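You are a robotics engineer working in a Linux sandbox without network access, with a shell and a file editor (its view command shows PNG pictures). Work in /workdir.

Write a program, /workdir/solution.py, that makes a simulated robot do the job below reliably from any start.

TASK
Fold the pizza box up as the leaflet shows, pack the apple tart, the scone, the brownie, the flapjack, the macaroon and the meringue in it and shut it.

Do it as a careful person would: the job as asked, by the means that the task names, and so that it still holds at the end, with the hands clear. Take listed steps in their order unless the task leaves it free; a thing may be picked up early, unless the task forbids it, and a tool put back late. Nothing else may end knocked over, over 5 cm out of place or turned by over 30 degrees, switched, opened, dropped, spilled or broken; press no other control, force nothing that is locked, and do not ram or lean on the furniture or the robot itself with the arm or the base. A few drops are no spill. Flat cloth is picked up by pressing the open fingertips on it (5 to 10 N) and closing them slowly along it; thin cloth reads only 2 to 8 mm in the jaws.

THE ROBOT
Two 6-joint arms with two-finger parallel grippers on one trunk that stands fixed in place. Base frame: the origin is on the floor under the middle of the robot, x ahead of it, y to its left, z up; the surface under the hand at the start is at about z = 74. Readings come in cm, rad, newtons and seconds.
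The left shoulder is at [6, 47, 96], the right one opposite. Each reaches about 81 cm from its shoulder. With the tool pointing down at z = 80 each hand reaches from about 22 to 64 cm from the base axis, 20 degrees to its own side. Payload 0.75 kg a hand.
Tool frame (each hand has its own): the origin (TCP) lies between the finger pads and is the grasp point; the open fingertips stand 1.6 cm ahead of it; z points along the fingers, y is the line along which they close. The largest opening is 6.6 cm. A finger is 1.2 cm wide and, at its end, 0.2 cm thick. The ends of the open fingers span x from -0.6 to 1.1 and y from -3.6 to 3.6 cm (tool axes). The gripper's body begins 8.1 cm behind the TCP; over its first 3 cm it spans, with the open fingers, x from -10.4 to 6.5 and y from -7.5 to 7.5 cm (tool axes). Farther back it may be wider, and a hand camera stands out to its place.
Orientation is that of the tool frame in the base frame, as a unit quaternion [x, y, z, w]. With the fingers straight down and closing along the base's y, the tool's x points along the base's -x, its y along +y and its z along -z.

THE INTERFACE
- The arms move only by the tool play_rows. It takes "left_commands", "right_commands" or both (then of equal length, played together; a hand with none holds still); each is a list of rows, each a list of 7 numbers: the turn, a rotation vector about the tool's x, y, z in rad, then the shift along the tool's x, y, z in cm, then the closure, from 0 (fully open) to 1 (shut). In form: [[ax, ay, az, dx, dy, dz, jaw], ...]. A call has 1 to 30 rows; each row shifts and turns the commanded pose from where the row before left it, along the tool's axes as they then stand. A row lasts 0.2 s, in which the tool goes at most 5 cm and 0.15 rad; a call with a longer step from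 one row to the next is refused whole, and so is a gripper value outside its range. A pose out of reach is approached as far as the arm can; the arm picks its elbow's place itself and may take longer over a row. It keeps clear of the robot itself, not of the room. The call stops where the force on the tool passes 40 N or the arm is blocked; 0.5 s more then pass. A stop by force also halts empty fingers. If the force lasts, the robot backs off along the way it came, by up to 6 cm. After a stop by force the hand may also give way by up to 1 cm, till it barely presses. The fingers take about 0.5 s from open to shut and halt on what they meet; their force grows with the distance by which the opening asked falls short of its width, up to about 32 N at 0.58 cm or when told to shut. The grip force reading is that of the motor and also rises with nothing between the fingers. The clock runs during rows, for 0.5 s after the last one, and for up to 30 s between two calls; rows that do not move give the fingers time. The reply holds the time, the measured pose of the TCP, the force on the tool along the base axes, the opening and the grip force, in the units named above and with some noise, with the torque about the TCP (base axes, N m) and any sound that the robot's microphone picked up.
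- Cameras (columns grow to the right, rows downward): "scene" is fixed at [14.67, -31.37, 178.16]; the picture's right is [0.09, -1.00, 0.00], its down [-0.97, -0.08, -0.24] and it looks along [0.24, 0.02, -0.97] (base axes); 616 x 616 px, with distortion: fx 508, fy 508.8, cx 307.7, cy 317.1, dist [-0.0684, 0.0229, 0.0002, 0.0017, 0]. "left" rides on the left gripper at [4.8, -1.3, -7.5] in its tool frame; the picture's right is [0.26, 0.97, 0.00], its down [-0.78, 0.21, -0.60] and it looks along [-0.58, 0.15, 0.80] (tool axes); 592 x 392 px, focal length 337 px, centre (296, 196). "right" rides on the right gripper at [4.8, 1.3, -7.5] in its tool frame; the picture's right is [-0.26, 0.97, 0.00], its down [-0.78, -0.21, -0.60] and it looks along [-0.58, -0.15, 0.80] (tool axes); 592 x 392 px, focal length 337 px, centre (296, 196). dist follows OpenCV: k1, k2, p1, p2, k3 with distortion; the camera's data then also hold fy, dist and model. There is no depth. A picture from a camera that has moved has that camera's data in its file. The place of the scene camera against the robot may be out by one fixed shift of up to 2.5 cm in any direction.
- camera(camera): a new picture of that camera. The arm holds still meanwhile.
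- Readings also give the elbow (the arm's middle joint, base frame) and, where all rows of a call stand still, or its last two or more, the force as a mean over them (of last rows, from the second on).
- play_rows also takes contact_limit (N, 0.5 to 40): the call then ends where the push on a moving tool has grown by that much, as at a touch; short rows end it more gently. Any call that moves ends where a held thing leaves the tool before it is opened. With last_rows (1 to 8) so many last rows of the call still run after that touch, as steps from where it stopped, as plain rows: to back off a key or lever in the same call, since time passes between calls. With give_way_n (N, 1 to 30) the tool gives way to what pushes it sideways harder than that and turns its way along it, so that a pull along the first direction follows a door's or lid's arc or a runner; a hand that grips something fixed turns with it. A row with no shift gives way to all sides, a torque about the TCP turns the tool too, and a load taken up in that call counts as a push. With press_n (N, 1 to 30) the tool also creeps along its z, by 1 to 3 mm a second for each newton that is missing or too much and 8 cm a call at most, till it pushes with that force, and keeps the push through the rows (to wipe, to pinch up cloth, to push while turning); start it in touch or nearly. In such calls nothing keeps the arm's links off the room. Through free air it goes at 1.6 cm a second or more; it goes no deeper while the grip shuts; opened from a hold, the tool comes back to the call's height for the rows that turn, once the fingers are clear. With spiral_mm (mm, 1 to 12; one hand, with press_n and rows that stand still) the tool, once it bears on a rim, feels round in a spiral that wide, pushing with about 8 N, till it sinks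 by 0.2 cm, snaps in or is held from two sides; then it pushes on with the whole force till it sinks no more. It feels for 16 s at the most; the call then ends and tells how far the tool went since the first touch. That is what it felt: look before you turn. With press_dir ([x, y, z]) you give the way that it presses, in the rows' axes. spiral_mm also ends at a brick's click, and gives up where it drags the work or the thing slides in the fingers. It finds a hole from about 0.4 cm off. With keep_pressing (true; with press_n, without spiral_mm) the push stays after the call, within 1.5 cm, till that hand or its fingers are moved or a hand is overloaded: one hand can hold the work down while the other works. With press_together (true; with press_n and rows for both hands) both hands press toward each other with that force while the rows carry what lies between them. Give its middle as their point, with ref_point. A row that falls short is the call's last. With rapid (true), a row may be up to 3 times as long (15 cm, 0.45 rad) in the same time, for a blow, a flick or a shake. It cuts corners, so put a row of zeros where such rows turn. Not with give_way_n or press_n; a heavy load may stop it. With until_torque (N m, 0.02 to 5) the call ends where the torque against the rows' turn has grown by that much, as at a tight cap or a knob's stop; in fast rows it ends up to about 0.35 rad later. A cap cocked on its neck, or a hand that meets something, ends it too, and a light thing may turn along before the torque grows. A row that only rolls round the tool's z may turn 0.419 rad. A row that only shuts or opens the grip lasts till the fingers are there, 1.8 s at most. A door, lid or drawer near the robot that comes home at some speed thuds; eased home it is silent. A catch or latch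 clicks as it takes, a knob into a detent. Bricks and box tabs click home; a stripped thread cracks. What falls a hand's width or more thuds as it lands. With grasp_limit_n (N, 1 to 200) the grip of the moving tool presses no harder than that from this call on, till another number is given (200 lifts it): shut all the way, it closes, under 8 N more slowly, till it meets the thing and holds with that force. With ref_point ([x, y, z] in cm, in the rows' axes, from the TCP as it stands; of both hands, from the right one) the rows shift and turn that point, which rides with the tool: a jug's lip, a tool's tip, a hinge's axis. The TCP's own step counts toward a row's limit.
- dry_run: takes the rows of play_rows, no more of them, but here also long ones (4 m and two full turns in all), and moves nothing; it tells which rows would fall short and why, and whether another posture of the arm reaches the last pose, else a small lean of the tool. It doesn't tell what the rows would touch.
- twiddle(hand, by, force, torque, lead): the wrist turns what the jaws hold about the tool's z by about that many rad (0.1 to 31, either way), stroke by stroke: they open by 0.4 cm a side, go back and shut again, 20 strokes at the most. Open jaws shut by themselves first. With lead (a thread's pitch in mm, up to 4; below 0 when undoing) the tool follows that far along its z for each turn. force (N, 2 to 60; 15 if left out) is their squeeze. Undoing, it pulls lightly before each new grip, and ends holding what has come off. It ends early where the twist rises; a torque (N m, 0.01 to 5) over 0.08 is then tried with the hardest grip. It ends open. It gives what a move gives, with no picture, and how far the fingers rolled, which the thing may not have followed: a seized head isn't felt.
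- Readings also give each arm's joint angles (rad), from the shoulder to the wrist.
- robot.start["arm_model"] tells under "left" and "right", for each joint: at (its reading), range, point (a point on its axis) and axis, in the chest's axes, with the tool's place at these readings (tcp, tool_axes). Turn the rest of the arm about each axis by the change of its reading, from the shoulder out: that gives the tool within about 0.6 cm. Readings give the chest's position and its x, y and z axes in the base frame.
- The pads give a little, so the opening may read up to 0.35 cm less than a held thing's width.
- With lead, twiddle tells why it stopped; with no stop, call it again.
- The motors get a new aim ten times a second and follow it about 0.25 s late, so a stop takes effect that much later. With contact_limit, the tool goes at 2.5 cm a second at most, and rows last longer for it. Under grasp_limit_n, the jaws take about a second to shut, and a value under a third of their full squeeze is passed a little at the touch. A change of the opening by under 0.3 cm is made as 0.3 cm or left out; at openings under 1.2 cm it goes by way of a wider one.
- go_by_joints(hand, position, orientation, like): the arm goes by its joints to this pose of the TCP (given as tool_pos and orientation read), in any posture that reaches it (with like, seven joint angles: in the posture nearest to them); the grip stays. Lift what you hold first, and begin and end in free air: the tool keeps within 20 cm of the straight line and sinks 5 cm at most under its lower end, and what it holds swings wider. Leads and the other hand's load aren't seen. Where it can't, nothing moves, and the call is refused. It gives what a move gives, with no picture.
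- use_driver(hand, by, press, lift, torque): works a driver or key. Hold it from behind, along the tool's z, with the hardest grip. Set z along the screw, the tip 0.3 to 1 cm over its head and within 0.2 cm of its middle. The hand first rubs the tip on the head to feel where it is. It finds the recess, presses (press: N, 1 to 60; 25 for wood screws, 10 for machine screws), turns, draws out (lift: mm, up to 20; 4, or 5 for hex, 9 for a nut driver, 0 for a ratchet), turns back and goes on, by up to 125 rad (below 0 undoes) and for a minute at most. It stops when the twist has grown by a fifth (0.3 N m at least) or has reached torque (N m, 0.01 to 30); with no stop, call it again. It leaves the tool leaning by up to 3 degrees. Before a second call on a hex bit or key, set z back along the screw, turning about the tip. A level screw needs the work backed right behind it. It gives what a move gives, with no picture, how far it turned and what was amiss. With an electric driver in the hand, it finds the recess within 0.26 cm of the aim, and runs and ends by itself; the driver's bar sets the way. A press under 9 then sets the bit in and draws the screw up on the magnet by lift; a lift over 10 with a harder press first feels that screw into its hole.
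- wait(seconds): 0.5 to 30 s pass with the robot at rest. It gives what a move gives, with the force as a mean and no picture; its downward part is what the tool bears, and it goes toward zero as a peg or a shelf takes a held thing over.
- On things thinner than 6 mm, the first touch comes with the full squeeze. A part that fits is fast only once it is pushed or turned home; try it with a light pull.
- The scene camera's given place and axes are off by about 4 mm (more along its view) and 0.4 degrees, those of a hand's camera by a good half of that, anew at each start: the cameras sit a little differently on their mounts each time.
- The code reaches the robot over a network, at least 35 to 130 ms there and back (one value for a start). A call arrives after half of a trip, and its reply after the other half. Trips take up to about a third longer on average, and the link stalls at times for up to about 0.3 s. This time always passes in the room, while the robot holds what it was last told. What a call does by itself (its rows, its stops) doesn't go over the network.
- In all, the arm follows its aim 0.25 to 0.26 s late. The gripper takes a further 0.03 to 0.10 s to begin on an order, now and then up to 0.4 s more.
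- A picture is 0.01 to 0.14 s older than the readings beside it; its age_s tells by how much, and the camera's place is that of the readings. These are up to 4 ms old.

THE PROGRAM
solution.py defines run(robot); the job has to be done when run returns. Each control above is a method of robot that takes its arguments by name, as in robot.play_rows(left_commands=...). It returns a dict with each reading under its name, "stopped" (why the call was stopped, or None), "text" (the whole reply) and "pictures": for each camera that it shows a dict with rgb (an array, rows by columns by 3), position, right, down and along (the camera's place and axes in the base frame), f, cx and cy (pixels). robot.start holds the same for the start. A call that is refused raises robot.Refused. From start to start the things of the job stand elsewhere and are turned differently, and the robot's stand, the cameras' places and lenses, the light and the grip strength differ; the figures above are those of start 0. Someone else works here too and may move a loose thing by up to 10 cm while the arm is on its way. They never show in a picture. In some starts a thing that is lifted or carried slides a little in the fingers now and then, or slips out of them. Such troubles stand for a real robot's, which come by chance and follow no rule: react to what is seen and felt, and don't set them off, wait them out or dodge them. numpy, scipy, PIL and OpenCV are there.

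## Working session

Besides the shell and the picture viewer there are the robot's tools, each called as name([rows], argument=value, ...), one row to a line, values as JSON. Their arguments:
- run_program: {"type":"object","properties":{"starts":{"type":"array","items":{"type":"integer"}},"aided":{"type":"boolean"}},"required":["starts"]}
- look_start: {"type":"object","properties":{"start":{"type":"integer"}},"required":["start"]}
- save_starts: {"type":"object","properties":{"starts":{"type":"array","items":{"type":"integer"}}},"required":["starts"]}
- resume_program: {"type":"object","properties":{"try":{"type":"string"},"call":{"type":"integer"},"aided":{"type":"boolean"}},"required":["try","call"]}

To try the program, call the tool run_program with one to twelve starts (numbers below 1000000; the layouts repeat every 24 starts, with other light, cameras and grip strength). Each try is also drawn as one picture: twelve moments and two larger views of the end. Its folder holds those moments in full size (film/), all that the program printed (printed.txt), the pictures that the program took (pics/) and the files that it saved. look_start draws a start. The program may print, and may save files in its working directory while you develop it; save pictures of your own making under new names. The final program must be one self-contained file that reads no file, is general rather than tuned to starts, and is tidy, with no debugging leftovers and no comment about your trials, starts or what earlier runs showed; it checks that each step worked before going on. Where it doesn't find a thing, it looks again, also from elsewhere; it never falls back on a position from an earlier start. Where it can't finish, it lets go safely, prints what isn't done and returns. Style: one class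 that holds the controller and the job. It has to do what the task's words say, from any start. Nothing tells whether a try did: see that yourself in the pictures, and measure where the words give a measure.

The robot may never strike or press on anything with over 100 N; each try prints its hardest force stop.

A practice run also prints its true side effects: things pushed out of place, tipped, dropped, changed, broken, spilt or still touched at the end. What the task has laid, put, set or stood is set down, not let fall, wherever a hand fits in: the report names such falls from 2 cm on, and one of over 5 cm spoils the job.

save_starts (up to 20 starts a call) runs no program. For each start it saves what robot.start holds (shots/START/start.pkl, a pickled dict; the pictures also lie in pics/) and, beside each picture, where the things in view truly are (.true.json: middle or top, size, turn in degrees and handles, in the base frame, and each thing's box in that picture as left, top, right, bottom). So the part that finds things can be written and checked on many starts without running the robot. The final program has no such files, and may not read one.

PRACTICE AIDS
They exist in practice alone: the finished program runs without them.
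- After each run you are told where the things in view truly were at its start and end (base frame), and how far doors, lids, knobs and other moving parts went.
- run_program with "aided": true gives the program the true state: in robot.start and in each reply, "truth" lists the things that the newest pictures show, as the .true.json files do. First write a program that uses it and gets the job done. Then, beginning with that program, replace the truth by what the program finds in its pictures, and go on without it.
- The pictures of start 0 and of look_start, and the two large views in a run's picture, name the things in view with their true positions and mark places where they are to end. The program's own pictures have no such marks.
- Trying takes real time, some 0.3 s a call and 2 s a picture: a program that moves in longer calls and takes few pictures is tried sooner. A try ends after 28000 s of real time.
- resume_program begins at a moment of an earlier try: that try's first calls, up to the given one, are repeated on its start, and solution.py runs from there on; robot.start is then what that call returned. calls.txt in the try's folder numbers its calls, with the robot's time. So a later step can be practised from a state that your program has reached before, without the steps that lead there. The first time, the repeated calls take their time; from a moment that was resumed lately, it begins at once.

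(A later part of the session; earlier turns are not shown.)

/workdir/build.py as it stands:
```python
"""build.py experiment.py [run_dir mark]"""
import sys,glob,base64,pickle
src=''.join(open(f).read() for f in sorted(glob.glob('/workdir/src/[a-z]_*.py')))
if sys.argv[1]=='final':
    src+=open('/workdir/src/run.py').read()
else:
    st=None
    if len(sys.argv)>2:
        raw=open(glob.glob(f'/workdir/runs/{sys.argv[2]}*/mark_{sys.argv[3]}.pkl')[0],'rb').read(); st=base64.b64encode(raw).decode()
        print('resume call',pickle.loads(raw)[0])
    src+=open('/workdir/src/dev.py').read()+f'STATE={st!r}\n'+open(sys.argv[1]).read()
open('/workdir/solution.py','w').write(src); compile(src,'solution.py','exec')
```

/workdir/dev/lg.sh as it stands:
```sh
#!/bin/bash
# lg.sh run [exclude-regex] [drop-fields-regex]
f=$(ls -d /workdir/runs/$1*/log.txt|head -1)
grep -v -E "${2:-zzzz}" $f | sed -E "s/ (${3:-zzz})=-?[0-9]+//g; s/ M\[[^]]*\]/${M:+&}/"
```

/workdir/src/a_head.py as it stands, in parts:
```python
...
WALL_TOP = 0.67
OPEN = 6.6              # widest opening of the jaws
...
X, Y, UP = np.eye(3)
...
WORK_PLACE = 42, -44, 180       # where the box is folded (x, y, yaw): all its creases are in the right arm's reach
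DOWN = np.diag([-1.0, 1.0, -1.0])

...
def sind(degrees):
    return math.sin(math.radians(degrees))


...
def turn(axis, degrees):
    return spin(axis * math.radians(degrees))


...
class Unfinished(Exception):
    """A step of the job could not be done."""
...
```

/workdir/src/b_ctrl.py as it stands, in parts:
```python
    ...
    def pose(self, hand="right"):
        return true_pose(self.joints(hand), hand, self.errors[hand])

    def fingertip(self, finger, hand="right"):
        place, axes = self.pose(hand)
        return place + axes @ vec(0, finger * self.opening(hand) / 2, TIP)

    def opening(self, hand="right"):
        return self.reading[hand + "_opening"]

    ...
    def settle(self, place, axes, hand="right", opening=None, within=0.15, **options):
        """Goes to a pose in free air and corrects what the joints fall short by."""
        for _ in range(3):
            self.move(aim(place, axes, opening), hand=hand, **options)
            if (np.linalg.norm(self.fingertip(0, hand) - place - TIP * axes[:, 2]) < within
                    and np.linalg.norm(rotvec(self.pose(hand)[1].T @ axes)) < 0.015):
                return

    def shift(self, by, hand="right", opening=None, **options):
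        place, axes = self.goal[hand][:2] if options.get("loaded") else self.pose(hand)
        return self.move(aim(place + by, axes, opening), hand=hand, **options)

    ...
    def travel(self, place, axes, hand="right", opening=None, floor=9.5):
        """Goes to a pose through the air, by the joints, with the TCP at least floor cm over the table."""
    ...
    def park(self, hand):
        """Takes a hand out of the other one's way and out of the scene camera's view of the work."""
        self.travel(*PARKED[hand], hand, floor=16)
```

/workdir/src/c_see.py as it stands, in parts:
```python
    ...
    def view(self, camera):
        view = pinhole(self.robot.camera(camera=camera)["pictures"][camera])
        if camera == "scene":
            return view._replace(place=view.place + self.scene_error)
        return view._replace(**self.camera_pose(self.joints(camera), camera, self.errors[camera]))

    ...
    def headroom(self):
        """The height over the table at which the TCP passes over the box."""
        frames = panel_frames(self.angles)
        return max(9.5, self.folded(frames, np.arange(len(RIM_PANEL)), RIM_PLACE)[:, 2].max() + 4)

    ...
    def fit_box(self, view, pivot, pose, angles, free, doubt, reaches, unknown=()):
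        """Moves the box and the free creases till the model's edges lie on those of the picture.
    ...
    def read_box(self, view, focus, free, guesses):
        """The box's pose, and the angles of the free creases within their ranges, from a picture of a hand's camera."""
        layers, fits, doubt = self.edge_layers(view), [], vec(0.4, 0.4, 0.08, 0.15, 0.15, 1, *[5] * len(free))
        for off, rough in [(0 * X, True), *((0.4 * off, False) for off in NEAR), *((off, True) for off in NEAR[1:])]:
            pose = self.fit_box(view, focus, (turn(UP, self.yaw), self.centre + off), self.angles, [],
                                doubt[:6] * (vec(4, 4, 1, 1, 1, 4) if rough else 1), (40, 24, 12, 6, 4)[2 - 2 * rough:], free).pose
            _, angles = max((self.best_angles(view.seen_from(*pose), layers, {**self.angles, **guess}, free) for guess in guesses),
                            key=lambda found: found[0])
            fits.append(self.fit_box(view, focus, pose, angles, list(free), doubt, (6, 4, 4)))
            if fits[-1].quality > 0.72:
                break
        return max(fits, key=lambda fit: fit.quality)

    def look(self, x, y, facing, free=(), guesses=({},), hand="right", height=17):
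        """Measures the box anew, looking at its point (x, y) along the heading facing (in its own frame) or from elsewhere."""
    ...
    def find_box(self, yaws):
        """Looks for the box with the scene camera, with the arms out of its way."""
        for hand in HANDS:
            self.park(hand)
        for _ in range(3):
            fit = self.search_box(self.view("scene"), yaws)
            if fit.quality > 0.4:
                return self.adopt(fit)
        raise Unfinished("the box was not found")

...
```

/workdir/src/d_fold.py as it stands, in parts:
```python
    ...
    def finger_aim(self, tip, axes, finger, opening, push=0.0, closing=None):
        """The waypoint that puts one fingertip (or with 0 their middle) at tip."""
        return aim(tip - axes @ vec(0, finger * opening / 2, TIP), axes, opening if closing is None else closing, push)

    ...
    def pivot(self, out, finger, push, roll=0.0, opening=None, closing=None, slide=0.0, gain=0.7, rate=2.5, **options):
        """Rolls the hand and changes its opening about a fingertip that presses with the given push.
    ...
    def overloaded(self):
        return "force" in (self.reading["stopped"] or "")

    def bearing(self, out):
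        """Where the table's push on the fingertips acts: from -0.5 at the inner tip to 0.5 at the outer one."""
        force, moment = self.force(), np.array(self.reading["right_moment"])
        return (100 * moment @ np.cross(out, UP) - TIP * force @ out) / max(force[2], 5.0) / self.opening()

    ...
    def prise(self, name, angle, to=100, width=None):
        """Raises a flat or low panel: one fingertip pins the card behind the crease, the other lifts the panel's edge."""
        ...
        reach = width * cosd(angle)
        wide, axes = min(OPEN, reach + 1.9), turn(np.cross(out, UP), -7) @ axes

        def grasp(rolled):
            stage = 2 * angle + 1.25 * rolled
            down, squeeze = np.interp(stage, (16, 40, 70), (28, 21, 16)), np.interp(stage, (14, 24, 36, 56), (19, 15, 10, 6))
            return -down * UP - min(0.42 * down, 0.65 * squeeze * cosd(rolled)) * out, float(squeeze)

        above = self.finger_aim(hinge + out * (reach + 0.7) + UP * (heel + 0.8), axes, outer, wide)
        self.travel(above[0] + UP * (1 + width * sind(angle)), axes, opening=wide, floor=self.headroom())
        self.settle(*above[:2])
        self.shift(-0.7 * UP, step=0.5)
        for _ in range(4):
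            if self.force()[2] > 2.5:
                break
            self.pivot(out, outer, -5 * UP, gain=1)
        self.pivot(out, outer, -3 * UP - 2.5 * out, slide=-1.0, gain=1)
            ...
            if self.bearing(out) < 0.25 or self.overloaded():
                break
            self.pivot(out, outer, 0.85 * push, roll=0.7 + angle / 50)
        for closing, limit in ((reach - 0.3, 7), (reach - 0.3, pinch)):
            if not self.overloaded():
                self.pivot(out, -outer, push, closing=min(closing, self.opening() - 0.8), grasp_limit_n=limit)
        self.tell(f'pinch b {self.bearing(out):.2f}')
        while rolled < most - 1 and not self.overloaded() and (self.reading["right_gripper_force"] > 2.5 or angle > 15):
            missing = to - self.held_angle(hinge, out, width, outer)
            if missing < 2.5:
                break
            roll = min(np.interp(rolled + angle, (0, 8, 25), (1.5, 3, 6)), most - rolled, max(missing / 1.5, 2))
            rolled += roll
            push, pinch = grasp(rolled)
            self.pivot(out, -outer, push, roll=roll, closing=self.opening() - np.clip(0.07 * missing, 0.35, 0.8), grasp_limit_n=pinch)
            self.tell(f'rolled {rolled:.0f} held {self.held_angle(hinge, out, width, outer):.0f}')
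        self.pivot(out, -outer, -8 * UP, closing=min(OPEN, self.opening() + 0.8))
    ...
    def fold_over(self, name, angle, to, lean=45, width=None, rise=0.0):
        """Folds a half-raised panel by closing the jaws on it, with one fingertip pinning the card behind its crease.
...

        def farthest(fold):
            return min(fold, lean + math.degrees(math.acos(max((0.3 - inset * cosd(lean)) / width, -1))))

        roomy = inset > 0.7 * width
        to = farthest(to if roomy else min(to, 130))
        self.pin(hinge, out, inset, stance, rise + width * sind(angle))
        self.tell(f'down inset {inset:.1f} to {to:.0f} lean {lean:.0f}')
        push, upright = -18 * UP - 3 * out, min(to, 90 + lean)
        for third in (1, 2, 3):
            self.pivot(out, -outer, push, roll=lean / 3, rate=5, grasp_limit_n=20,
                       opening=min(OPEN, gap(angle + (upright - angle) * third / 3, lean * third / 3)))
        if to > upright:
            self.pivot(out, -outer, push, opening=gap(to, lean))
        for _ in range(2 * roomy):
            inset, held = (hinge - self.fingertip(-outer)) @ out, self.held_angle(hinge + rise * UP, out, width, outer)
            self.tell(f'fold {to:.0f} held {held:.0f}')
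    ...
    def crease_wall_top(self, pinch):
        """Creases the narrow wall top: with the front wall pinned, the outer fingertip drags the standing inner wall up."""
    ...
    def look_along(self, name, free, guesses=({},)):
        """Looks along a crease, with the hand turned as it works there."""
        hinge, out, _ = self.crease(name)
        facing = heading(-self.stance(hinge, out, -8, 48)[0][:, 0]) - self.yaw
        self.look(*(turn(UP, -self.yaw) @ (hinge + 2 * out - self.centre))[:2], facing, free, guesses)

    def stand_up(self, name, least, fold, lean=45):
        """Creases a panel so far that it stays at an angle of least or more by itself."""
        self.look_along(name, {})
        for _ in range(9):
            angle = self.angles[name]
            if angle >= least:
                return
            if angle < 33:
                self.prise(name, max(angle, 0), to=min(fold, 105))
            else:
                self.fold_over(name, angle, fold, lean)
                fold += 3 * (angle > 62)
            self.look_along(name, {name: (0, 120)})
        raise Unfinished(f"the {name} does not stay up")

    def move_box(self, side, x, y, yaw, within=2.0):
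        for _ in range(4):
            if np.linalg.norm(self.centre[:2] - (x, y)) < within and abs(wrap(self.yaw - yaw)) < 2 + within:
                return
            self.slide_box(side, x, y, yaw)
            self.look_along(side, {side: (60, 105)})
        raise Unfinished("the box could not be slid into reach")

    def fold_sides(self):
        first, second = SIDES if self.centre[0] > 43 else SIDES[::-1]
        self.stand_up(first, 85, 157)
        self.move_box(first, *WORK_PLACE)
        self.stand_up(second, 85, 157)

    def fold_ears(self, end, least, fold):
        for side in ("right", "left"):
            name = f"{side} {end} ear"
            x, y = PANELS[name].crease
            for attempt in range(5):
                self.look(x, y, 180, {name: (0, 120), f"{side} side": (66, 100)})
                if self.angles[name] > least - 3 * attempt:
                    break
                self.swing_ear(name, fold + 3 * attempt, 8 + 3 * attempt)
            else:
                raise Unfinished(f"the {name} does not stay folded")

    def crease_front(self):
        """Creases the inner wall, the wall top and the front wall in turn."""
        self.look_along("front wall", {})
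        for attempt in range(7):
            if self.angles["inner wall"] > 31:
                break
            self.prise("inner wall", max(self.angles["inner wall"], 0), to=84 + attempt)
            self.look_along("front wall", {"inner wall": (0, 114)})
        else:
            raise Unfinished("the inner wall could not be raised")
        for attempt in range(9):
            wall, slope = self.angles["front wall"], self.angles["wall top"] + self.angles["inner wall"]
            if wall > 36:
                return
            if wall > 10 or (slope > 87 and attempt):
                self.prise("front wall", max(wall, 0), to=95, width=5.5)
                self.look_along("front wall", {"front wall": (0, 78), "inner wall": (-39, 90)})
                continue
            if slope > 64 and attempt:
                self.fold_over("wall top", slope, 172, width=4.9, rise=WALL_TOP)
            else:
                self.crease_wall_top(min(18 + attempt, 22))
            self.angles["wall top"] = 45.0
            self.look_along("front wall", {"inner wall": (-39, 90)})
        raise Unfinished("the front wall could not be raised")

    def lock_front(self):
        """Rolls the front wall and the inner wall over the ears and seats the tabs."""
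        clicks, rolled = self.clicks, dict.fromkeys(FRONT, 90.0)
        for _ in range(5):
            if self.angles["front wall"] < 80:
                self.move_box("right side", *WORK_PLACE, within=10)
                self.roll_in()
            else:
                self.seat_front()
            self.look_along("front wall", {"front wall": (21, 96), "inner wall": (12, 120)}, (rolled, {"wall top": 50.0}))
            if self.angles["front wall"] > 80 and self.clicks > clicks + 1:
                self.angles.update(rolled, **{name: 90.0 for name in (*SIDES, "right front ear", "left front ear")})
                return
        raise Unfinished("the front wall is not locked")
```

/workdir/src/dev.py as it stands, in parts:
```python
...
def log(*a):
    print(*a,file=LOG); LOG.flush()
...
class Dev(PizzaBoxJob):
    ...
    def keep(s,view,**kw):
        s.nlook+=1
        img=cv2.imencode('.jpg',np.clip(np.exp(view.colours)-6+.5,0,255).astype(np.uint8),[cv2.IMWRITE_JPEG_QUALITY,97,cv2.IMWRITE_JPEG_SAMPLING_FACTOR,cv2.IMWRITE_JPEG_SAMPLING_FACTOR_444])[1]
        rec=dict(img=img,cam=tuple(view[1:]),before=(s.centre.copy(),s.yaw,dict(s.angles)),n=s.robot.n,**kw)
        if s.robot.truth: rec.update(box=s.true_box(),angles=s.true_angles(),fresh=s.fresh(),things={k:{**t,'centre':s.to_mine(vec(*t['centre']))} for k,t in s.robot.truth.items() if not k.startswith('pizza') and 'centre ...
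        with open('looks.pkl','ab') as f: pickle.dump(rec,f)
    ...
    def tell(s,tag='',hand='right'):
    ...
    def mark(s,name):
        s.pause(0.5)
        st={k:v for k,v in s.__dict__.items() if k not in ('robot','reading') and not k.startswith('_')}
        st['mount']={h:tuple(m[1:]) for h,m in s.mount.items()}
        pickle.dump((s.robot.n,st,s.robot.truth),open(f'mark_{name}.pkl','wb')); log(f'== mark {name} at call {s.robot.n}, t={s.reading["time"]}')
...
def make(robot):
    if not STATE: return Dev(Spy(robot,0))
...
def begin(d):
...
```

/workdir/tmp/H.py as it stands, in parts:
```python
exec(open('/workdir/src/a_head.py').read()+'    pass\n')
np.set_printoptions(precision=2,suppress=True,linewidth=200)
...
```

resume_program(try="081_start2", call=510, aided=true)

```text
start 2: the program ran to its end; ended at 826 s after 20 calls; force stops 2, the hardest at 40 N; side effects: none; picture: runs/082_start2/film.png
truly, at the start (base frame, cm): pizza box middle [44.9, -35.6, 74.1], turned -172.0 degrees; apple tart middle [40.2, 7.0, 74.9], turned -128.0 degrees; pizza box inside top [45.0, -35.8, 74.3], turned -172.0 degrees; scone middle [36.0, -5.4, 75.2], turned -38.0 degrees; brownie middle [48.9, 3.2, 75.0], turned -70.0 degrees; flapjack middle [48.5, -2.8, 74.9], turned -5.0 degrees; macaroon middle [58.7, 5.1, 75.2], turned -115.0 degrees; meringue middle [60.7, -10.4, 75.2], turned -72.0 degrees; pizza box right side middle [32.9, -37.4, 74.1], turned to 0.0 degrees (shut 90.0, open 0.0); pizza box front wall middle [43.1, -23.1, 74.1], turned to -0.0 degrees (shut 90.0, open 0.0); pizza box left side middle [57.0, -33.8, 74.1], turned to 0.0 degrees (shut 90.0, open 0.0); pizza box back wall middle [46.8, -48.1, 74.1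], turned to -0.0 degrees (shut 90.0, open 0.0); pizza box wall top middle [42.7, -20.2, 74.1], turned to -0.0 degrees (shut 90.0, open 0.0); pizza box right front ear middle [31.1, -24.7, 74.1], turned to -0.0 degrees (shut 90.0, open 0.0); pizza box inner wall middle [42.3, -17.5, 74.1], turned to 0.0 degrees (shut 90.0, open 0.0); pizza box right back ear middle [34.8, -49.9, 74.1], turned to 0.0 degrees (shut 90.0, open 0.0)
truly, at the end (base frame, cm): pizza box middle [38.2, -53.0, 74.1], turned -176.0 degrees; apple tart middle [40.2, 7.0, 74.9], turned -128.0 degrees; pizza box inside top [38.2, -53.2, 74.3], turned -176.0 degrees; scone middle [36.0, -5.4, 75.2], turned -38.0 degrees; brownie middle [48.9, 3.2, 75.0], turned -70.0 degrees; flapjack middle [48.5, -2.8, 74.9], turned -5.0 degrees; macaroon middle [58.7, 5.1, 75.2], turned -115.0 degrees; meringue middle [60.7, -10.4, 75.2], turned -72.0 degrees; pizza box inner wall middle [37.3, -41.2, 79.7], turned to 33.5 degrees (shut 90.0, open 0.0); pizza box right front ear middle [30.7, -43.6, 76.6], turned to 86.9 degrees (shut 90.0, open 0.0); pizza box wall top middle [37.2, -39.3, 77.8], turned to 63.7 degrees (shut 90.0, open 0.0); pizza box front wall middle [37.3, -41.0, 75.8], turned to 41.2 degrees (shut 90.0, open 0.0); pizza box right side middle [28.5, -53.7, 76.7], turned to 90.4 degrees (shut 90.0, open 0.0); pizza box left side middle [48.1, -52.3, 76.6], turned to 81.9 degrees (shut 90.0, open 0.0); pizza box right back ear middle [27.6, -65.8, 76.7], turned to -39.5 degrees (shut 90.0, open 0.0); pizza box back wall middle [39.1, -65.7, 74.2], turned to 0.0 degrees (shut 90.0, open 0.0)
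truly, parts that move: pizza box right side turns from 90 (shut) to 0 (open) degrees: 0 at the start, 0 to 160.3 on the way, 90.4 at the end; pizza box front wall turns from 90 (shut) to 0 (open) degrees: -0 at the start, -0.1 to 76.4 on the way, 41.2 at the end; pizza box left side turns from 90 (shut) to 0 (open) degrees: 0 at the start, 0 to 140.3 on the way, 81.9 at the end; pizza box back wall turns from 90 (shut) to 0 (open) degrees: -0 at the start, -0.9 to 0.3 on the way, 0 at the end; pizza box wall top turns from 90 (shut) to 0 (open) degrees: -0 at the start, -0 to 112.5 on the way, 63.7 at the end; pizza box right front ear turns from 90 (shut) to 0 (open) degrees: -0 at the start, -76.4 to 131.5 on the way, 86.9 at the end; pizza box inner wall turns from 90 (shut) to 0 (open) degrees: 0 at the start, 0 to 61.6 on the way, 33.5 at the end; pizza box right back ear turns from 90 (shut) to 0 (open) degrees: 0 at the start, -76.3 to 0.1 on the way, -39.5 at the end
```

```bash
cd /workdir; dev/lg.sh 082 "zzz" "Rbe|Lbe" | cut -c1-190
```

```text
513 LOOK27 q 0.73 err [-0.03  0.26] 0.0 Fw=44/38 Iw=41/29
-- roll_in t=803
516 on: op 6.60/0 F[1 0 1] [-0.1 -1.5 7.5][-0.1 -7.7 5.3] box 37.5,-47.5,183.0 Rs=80 Fw=38 Ls=76 Wt=64 Rfe=74 Iw=29 Lfe=72
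517 lever (-0.3, 6.7, 6.6): op 6.60/0 F[0 1 2] [-0. -0.7 6.7][-0. -6.9 4.5] box 37.5,-47.5,183.0 Rs=80 Fw=38 Ls=76 Wt=70 Rfe=74 Iw=34 Lfe=72
518 lever (0.9, 6.3, 6.1): op 6.00/0 F[1 2 1] [-0.1 0.1 6.5][-0.1 -5.5 4.4] box 37.5,-47.6,183.0 Rs=80 Fw=45 Ls=76 Wt=71 Rfe=80 Iw=36 Lfe=85
519 lever (1.9, 6.05, 5.5): op 5.40/0 F[1 2 2] [-0.1 1.1 6.3][-0.1 -4. 4.5] box 37.6,-47.6,183.0 Rs=80 Fw=54 Ls=78 Wt=72 Rfe=93 Iw=36 Lfe=100
520 lever (2.9, 5.85, 5.0): op 5.09/0 F[1 4 2] [-0.1 2.1 6.1][-0. -2.7 4.3] box 37.6,-47.6,183.0 Rs=83 Fw=64 Ls=81 Wt=72 Rfe=106 Iw=36 Lfe=114
521 lever (3.9, 5.7, 4.5): op 4.54/2 F[2 3 2] [-0.1 2.3 5.9][-0. -1.9 4.3] box 37.7,-48.4,183.0 Rs=85 Fw=67 Ls=83 Wt=72 Rfe=110 Iw=36 Lfe=118
522 lever (5.2, 5.45, 4.4): op 4.51/2 F[2 3 3] [-0.1 2.7 5.7][-0. -1.5 4.2] box 37.7,-49.2,183.2 Rs=87 Fw=70 Ls=86 Wt=73 Rfe=113 Iw=36 Lfe=124
523 lever (6.5, 5.1, 4.4, 20, 1): op 4.56/2 F[1 4 6] [-0.1 3.3 5.4][-0.1 -1. 3.8] box 37.8,-49.8,183.3 Rs=90 Fw=76 Ls=92 Wt=73 Rfe=120 Iw=36 Lfe=133
524 lever (7.6, 4.7, 4.4, 20, 2): op 4.54/2 F[-5 10 29] [-0.1 3.3 5.3][-0.1 -1. 3.8] box 37.8,-50.1,183.3 Rs=90 Fw=76 Ls=92 Wt=73 Rfe=89 Iw=37 Lfe=133
526 off: op 4.49/0 F[0 0 -1] [0. 1.2 10.6][-0. -3.1 9.1] box 38.1,-53.3,183.7 Rs=90 Fw=41 Ls=82 Wt=64 Rfe=87 Iw=34 Lfe=78
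== mark rolled at call 527, t=822.7
530 LOOK28 q 0.92 err [ 0.07 -0.06] 0.0 Fw=41/41 Iw=52/34
```

```bash
cd /workdir; python3 - <<'EOF'
p='/workdir/src/d_fold.py'; s=open(p).read()
def rep(a,b,n=1):
    global s
    assert s.count(a)>=1,a
    s=s.replace(a,b,n)
a=s.index('        above = self.finger_aim(hinge + out * (reach + 0.7)'); b=s.index('            missing = to - self.held_angle')
s=s[:a]+'''        tip = hinge + out * (reach + min(0.8, (OPEN - reach) / 2))
        above = self.finger_aim(tip + UP * (heel + 0.8), axes, outer, wide)
        self.travel(above[0] + UP * (1 + width * sind(angle)), axes, opening=wide, floor=self.headroom())
        self.settle(*above[:2])
        self.shift(-0.7 * UP, step=0.5)
        (push, pinch), rolled = grasp(0), -2
        self.pivot(out, outer, -8 * UP, gain=1)
        light = push * (0.35, 0.35, 0.85)
        self.pivot(out, outer, light, gain=0.85, roll=1.5)
        for _ in range(14):
            self.tell(f'level {math.degrees(math.asin(outer*self.pose()[1][2,1])):.1f} b {self.bearing(out):.2f}')
            level = self.bearing(out) < 0.25 and self.force()[2] > 8
            if level or self.overloaded() or abs((self.fingertip(outer) - tip) @ out) > 1.5:
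                break
            self.pivot(out, outer, light, roll=0.7 + angle / 50)
        for force, limit in ((light, 7), (push, pinch)):
            if level and not self.overloaded():
                self.pivot(out, -outer, force, closing=min(reach - 0.3, self.opening() - 0.8), grasp_limit_n=limit)
        self.tell(f'pinch b {self.bearing(out):.2f}')
        hinge = hinge + out * ((self.fingertip(outer) - hinge) @ out - reach + 0.12)
        while level and rolled < most - 1 and not self.overloaded() and (self.reading["right_gripper_force"] > 2.5 or angle > 15):
'''+s[b:]
rep("push, upright = -18 * UP - 3 * out","push, upright = -22 * UP - 2 * out")
rep("self.look_along(name, {name: (0, 120)})","self.look_along(name, {name: (0, 72) if angle < 33 else (45, 108)})")
rep("self.stand_up(first, 85, 157)","self.stand_up(first, 86, 157)")
rep("self.stand_up(second, 85, 157)","self.stand_up(second, 86, 157)")
rep('''self.look(x, y, 180, {name: (0, 120), f"{side} side": (66, 100)})''','''self.look(x, y, 180, {name: (45, 108) if attempt else (-54, 12), f"{side} side": (75, 99)})''')
a=s.index('    def crease_front('); b=s.index('    def lock_front(')
s=s[:a]+'''    def crease_front(self):
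        """Creases the inner wall, the wall top and the front wall in turn."""
        self.look_along("front wall", {})
        for attempt in range(7):
            if self.angles["inner wall"] > 39 - attempt:
                break
            self.prise("inner wall", max(self.angles["inner wall"], 0), to=88)
            self.look_along("front wall", {"inner wall": (0, 57)})
        else:
            raise Unfinished("the inner wall could not be raised")
        for attempt in range(9):
            wall, slope = self.angles["front wall"], self.angles["wall top"] + self.angles["inner wall"]
            if wall > 36:
                return
            if wall > 10 or (slope > 85 and attempt):
                self.prise("front wall", max(wall, 0), to=92, width=5.3)
                self.look_along("front wall", {"front wall": (0, 51), "inner wall": (-39, 60)})
                continue
            if slope > 64 and attempt:
                self.fold_over("wall top", slope, 146 + 6 * attempt, width=4.9, rise=WALL_TOP)
            else:
                self.crease_wall_top(min(18 + attempt, 22))
            self.angles["wall top"] = 48.0
            self.look_along("front wall", {"inner wall": (-39, 60)})
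        raise Unfinished("the front wall could not be raised")

'''+s[b:]
rep('''                self.move_box("right side", *WORK_PLACE, within=10)
''','''                self.move_box("right side", *WORK_PLACE, within=7)
''')
rep('''{"front wall": (21, 96), "inner wall": (12, 120)}, (rolled, {"wall top": 50.0}))''','''{"front wall": (21, 96), "inner wall": (12, 120)}, (rolled, {"wall top": 55.0}))''')
open(p,'w').write(s)
p='/workdir/src/c_see.py'; s=open(p).read()
rep('''            fits.append(self.fit_box(view, focus, pose, angles, list(free), doubt, (6, 4, 4)))
''','''            fit = self.fit_box(view, focus, pose, angles, list(free), doubt, (6, 4, 4))
            if all(least - 7 < fit.angles[name] < most + 7 for name, (least, most) in free.items()):
                fits.append(fit)
''')
rep("            if fits[-1].quality > 0.72:","                if fit.quality > 0.72:\n    ")
s=s.replace("if fit.quality > 0.72:\n    \n                break","if fit.quality > 0.72:\n                    break")
rep("return max(fits, key=lambda fit: fit.quality)\n\n    def look","return max(fits, key=lambda fit: fit.quality, default=fit._replace(quality=0.0))\n\n    def look")
open(p,'w').write(s)
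p='/workdir/src/a_head.py'; s=open(p).read()
rep("DOWN = np.diag","""# The way of the fingertip that rolls the inner wall in: how far it is past the front wall's crease and over the table,
# the opening, the hand's lean and the push.
ROLL_IN = ((-0.3, 6.9, 6.6, 20, 0), (0.9, 6.6, 6.1, 20, 0), (1.9, 6.4, 5.5, 20, 0), (2.9, 6.2, 5.0, 20, 0),
           (3.9, 6.0, 4.5, 20, 0), (5.2, 5.6, 4.4, 20, 0), (6.3, 5.1, 4.4, 20, 1), (7.2, 4.7, 4.4, 20, 2),
           (8.0, 4.2, 4.4, 20, 3), (8.6, 3.6, 4.3, 20, 4), (8.9, 2.9, 4.0, 17, 4), (8.2, 2.1, 3.3, 13, 3),
           (7.5, 1.6, 2.5, 10, 2), (6.8, 1.3, 1.7, 5, 1), (6.0, 1.3, 0.9, 0, 0))
DOWN = np.diag""")
open(p,'w').write(s)
EOF
sed -n '/def read_box/,/def look/p' src/c_see.py
cat > tmp/e.py <<'EOF'
def run(robot):
    d=make(robot)
    try:
        begin(d); d.mark('cal')
        d.fold_sides(); d.mark('sides')
        d.fold_ears('front',82,152); d.mark('ears')
        d.crease_front(); d.mark('creased')
        d.lock_front(); d.mark('front')
        d.move_box('right side',42,-42,180)
        d.fold_ears('back',85,156); d.mark('backears')
        for n in ('right wing','left wing'): d.stand_up(n,90,160)
        d.stand_up('flap',62,124,35); d.mark('flap')
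    except Unfinished as e: log('UNFINISHED',e); print(e)
    d.park('right'); d.keep(d.view('scene'),kind='scene'); log('time',d.reading['time'])
EOF
sed -i 's/for _ in range(5):\n            if self.angles\["front wall"\] < 80/X/' src/d_fold.py; python3 - <<'EOF'
p='/workdir/src/d_fold.py'; s=open(p).read()
s=s.replace('''        for _ in range(5):
            if self.angles["front wall"] < 80:''','''        for _ in range(3):
            if self.angles["front wall"] < 80:''')
open(p,'w').write(s)
EOF
python3 build.py tmp/e.py
```

```text
    def read_box(self, view, focus, free, guesses):
        """The box's pose, and the angles of the free creases within their ranges, from a picture of a hand's camera."""
        layers, fits, doubt = self.edge_layers(view), [], vec(0.4, 0.4, 0.08, 0.15, 0.15, 1, *[5] * len(free))
        for off, rough in [(0 * X, True), *((0.4 * off, False) for off in NEAR), *((off, True) for off in NEAR[1:])]:
            pose = self.fit_box(view, focus, (turn(UP, self.yaw), self.centre + off), self.angles, [],
                                doubt[:6] * (vec(4, 4, 1, 1, 1, 4) if rough else 1), (40, 24, 12, 6, 4)[2 - 2 * rough:], free).pose
            _, angles = max((self.best_angles(view.seen_from(*pose), layers, {**self.angles, **guess}, free) for guess in guesses),
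                            key=lambda found: found[0])
            fit = self.fit_box(view, focus, pose, angles, list(free), doubt, (6, 4, 4))
            if all(least - 7 < fit.angles[name] < most + 7 for name, (least, most) in free.items()):
                fits.append(fit)
                if fit.quality > 0.72:
                    break
        return max(fits, key=lambda fit: fit.quality, default=fit._replace(quality=0.0))

    def look(self, x, y, facing, free=(), guesses=({},), hand="right", height=17):
```

run_program(starts=[2,16], aided=true)

```text
start 2: the program ran to its end; ended at 945 s after 596 calls; force stops 2, the hardest at 48 N; side effects: none; picture: runs/083_start2/film.png
truly, at the start (base frame, cm): pizza box middle [44.9, -35.6, 74.1], turned -172.0 degrees; apple tart middle [40.2, 7.0, 74.9], turned -128.0 degrees; pizza box inside top [45.0, -35.8, 74.3], turned -172.0 degrees; scone middle [36.0, -5.4, 75.2], turned -38.0 degrees; brownie middle [48.9, 3.2, 75.0], turned -70.0 degrees; flapjack middle [48.5, -2.8, 74.9], turned -5.0 degrees; macaroon middle [58.7, 5.1, 75.2], turned -115.0 degrees; meringue middle [60.7, -10.4, 75.2], turned -72.0 degrees; pizza box right side middle [32.9, -37.4, 74.1], turned to 0.0 degrees (shut 90.0, open 0.0); pizza box front wall middle [43.1, -23.1, 74.1], turned to -0.0 degrees (shut 90.0, open 0.0); pizza box left side middle [57.0, -33.8, 74.1], turned to 0.0 degrees (shut 90.0, open 0.0); pizza box back wall middle [46.8, -48.1, 74.1], turned to -0.0 degrees (shut 90.0, open 0.0); pizza box wall top middle [42.7, -20.2, 74.1], turned to -0.0 degrees (shut 90.0, open 0.0); pizza box right front ear middle [31.1, -24.7, 74.1], turned to -0.0 degrees (shut 90.0, open 0.0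); pizza box inner wall middle [42.3, -17.5, 74.1], turned to 0.0 degrees (shut 90.0, open 0.0); pizza box right back ear middle [34.8, -49.9, 74.1], turned to 0.0 degrees (shut 90.0, open 0.0)
truly, at the end (base frame, cm): pizza box middle [42.4, -53.3, 74.2], turned 180.0 degrees; apple tart middle [40.2, 7.0, 74.9], turned -128.0 degrees; pizza box inside top [42.4, -53.4, 74.3], turned 180.0 degrees; scone middle [36.0, -5.4, 75.2], turned -38.0 degrees; brownie middle [48.9, 3.2, 75.0], turned -70.0 degrees; flapjack middle [48.5, -2.8, 74.9], turned -5.0 degrees; macaroon middle [58.7, 5.1, 75.2], turned -115.0 degrees; meringue middle [60.7, -10.4, 75.2], turned -72.0 degrees; pizza box right back ear middle [30.5, -65.0, 76.5], turned to -42.9 degrees (shut 90.0, open 0.0); pizza box right lid wing middle [31.0, -78.3, 74.2], turned to 0.1 degrees (shut 90.0, open 0.0); pizza box lid middle [42.2, -78.1, 74.2], turned to -0.0 degrees (shut 90.0, open 0.0); pizza box back wall middle [42.3, -65.9, 74.2], turned to 0.0 degrees (shut 90.0, open 0.0); pizza box right side middle [32.5, -53.2, 76.7], turned to 84.6 degrees (shut 90.0, open 0.0); pizza box lid flap middle [42.1, -89.8, 74.2], turned to 0.2 degrees (shut 90.0, open 0.0); pizza box left back ear middle [52.6, -65.9, 76.6], turned to -9.9 degrees (shut 90.0, open 0.0); pizza box left lid wing middle [53.4, -78.5, 74.2], turned to 0.1 degrees (shut 90.0, open 0.0)
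truly, parts that move: pizza box right side turns from 90 (shut) to 0 (open) degrees: 0 at the start, 0 to 161.8 on the way, 84.6 at the end; pizza box front wall turns from 90 (shut) to 0 (open) degrees: -0 at the start, -0.1 to 90.7 on the way, 33.1 at the end; pizza box left side turns from 90 (shut) to 0 (open) degrees: 0 at the start, 0 to 148.4 on the way, 85.9 at the end; pizza box back wall turns from 90 (shut) to 0 (open) degrees: -0 at the start, -0.4 to 0.3 on the way, 0 at the end; pizza box wall top turns from 90 (shut) to 0 (open) degrees: -0 at the start, -0.2 to 85.7 on the way, 48.2 at the end; pizza box right front ear turns from 90 (shut) to 0 (open) degrees: -0 at the start, -78.9 to 151.4 on the way, 84.4 at the end; pizza box inner wall turns from 90 (shut) to 0 (open) degrees: 0 at the start, -0.1 to 86.4 on the way, 37.7 at the end; pizza box right back ear turns from 90 (shut) to 0 (open) degrees: 0 at the start, -78.9 to 0 on the way, -42.9 at the end
the front wall is not locked

start 16: the program ran to its end; ended at 937 s after 589 calls; force stops 1, the hardest at 40 N; side effects: none; picture: runs/083_start16/film.png
truly, at the start (base frame, cm): pizza box middle [51.8, -34.3, 74.1], turned 176.0 degrees; apple tart middle [33.5, -2.8, 74.9], turned -94.0 degrees; pizza box inside top [51.8, -34.4, 74.3], turned 176.0 degrees; scone middle [39.8, -0.9, 75.2], turned -86.0 degrees; brownie middle [48.9, 5.7, 75.0], turned -76.0 degrees; flapjack middle [48.2, -2.0, 74.9], turned -3.0 degrees; macaroon middle [59.1, 7.7, 75.2], turned -111.0 degrees; meringue middle [54.9, -8.5, 75.2], turned -60.0 degrees; pizza box right front ear middle [40.7, -20.6, 74.1], turned to -0.0 degrees (shut 90.0, open 0.0); pizza box right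 side middle [39.7, -33.4, 74.1], turned to 0.0 degrees (shut 90.0, open 0.0); pizza box wall top middle [53.0, -18.8, 74.1], turned to -0.0 degrees (shut 90.0, open 0.0); pizza box inner wall middle [53.2, -16.0, 74.1], turned to 0.0 degrees (shut 90.0, open 0.0); pizza box front wall middle [52.8, -21.6, 74.1], turned to -0.0 degrees (shut 90.0, open 0.0); pizza box right back ear middle [38.8, -45.9, 74.1], turned to 0.0 degrees (shut 90.0, open 0.0)
truly, at the end (base frame, cm): pizza box middle [41.4, -54.1, 74.2], turned 178.0 degrees; apple tart middle [33.5, -2.8, 74.9], turned -94.0 degrees; pizza box inside top [41.4, -54.2, 74.3], turned 178.0 degrees; scone middle [39.8, -0.9, 75.2], turned -86.0 degrees; brownie middle [48.9, 5.7, 75.0], turned -76.0 degrees; flapjack middle [48.2, -2.0, 74.9], turned -3.0 degrees; macaroon middle [59.1, 7.7, 75.2], turned -111.0 degrees; meringue middle [54.9, -8.5, 75.2], turned -60.0 degrees; pizza box right back ear middle [29.5, -65.8, 76.6], turned to -36.5 degrees (shut 90.0, open 0.0); pizza box right lid wing middle [29.4, -78.9, 74.2], turned to 0.0 degrees (shut 90.0, open 0.0); pizza box lid middle [40.5, -78.9, 74.1], turned to 0.0 degrees (shut 90.0, open 0.0); pizza box back wall middle [40.9, -66.7, 74.2], turned to -0.0 degrees (shut 90.0, open 0.0); pizza box right side middle [31.6, -53.7, 76.7], turned to 87.2 degrees (shut 90.0, open 0.0); pizza box lid flap middle [40.2, -90.6, 74.2], turned to 0.2 degrees (shut 90.0, open 0.0); pizza box left back ear middle [52.1, -66.6, 76.6], turned to -31.9 degrees (shut 90.0, open 0.0); pizza box left lid wing middle [51.7, -79.6, 74.2], turned to 0.2 degrees (shut 90.0, open 0.0)
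truly, parts that move: pizza box right front ear turns from 90 (shut) to 0 (open) degrees: -0 at the start, -68.9 to 150.9 on the way, 84.3 at the end; pizza box right side turns from 90 (shut) to 0 (open) degrees: 0 at the start, 0 to 157.9 on the way, 87.2 at the end; pizza box wall top turns from 90 (shut) to 0 (open) degrees: -0 at the start, -0 to 59.3 on the way, 32.4 at the end; pizza box inner wall turns from 90 (shut) to 0 (open) degrees: 0 at the start, 0 to 122.6 on the way, 52.7 at the end; pizza box front wall turns from 90 (shut) to 0 (open) degrees: -0 at the start, -0.3 to 91.7 on the way, 33.6 at the end; pizza box right back ear turns from 90 (shut) to 0 (open) degrees: 0 at the start, -68.9 to 0 on the way, -36.5 at the end; pizza box right lid wing turns from 90 (shut) to 0 (open) degrees: 0 at the start, 0 to 0 on the way, 0 at the end; pizza box lid flap turns from 90 (shut) to 0 (open) degrees: 0 at the start, 0 to 0.2 on the way, 0.2 at the end
the front wall is not locked
```

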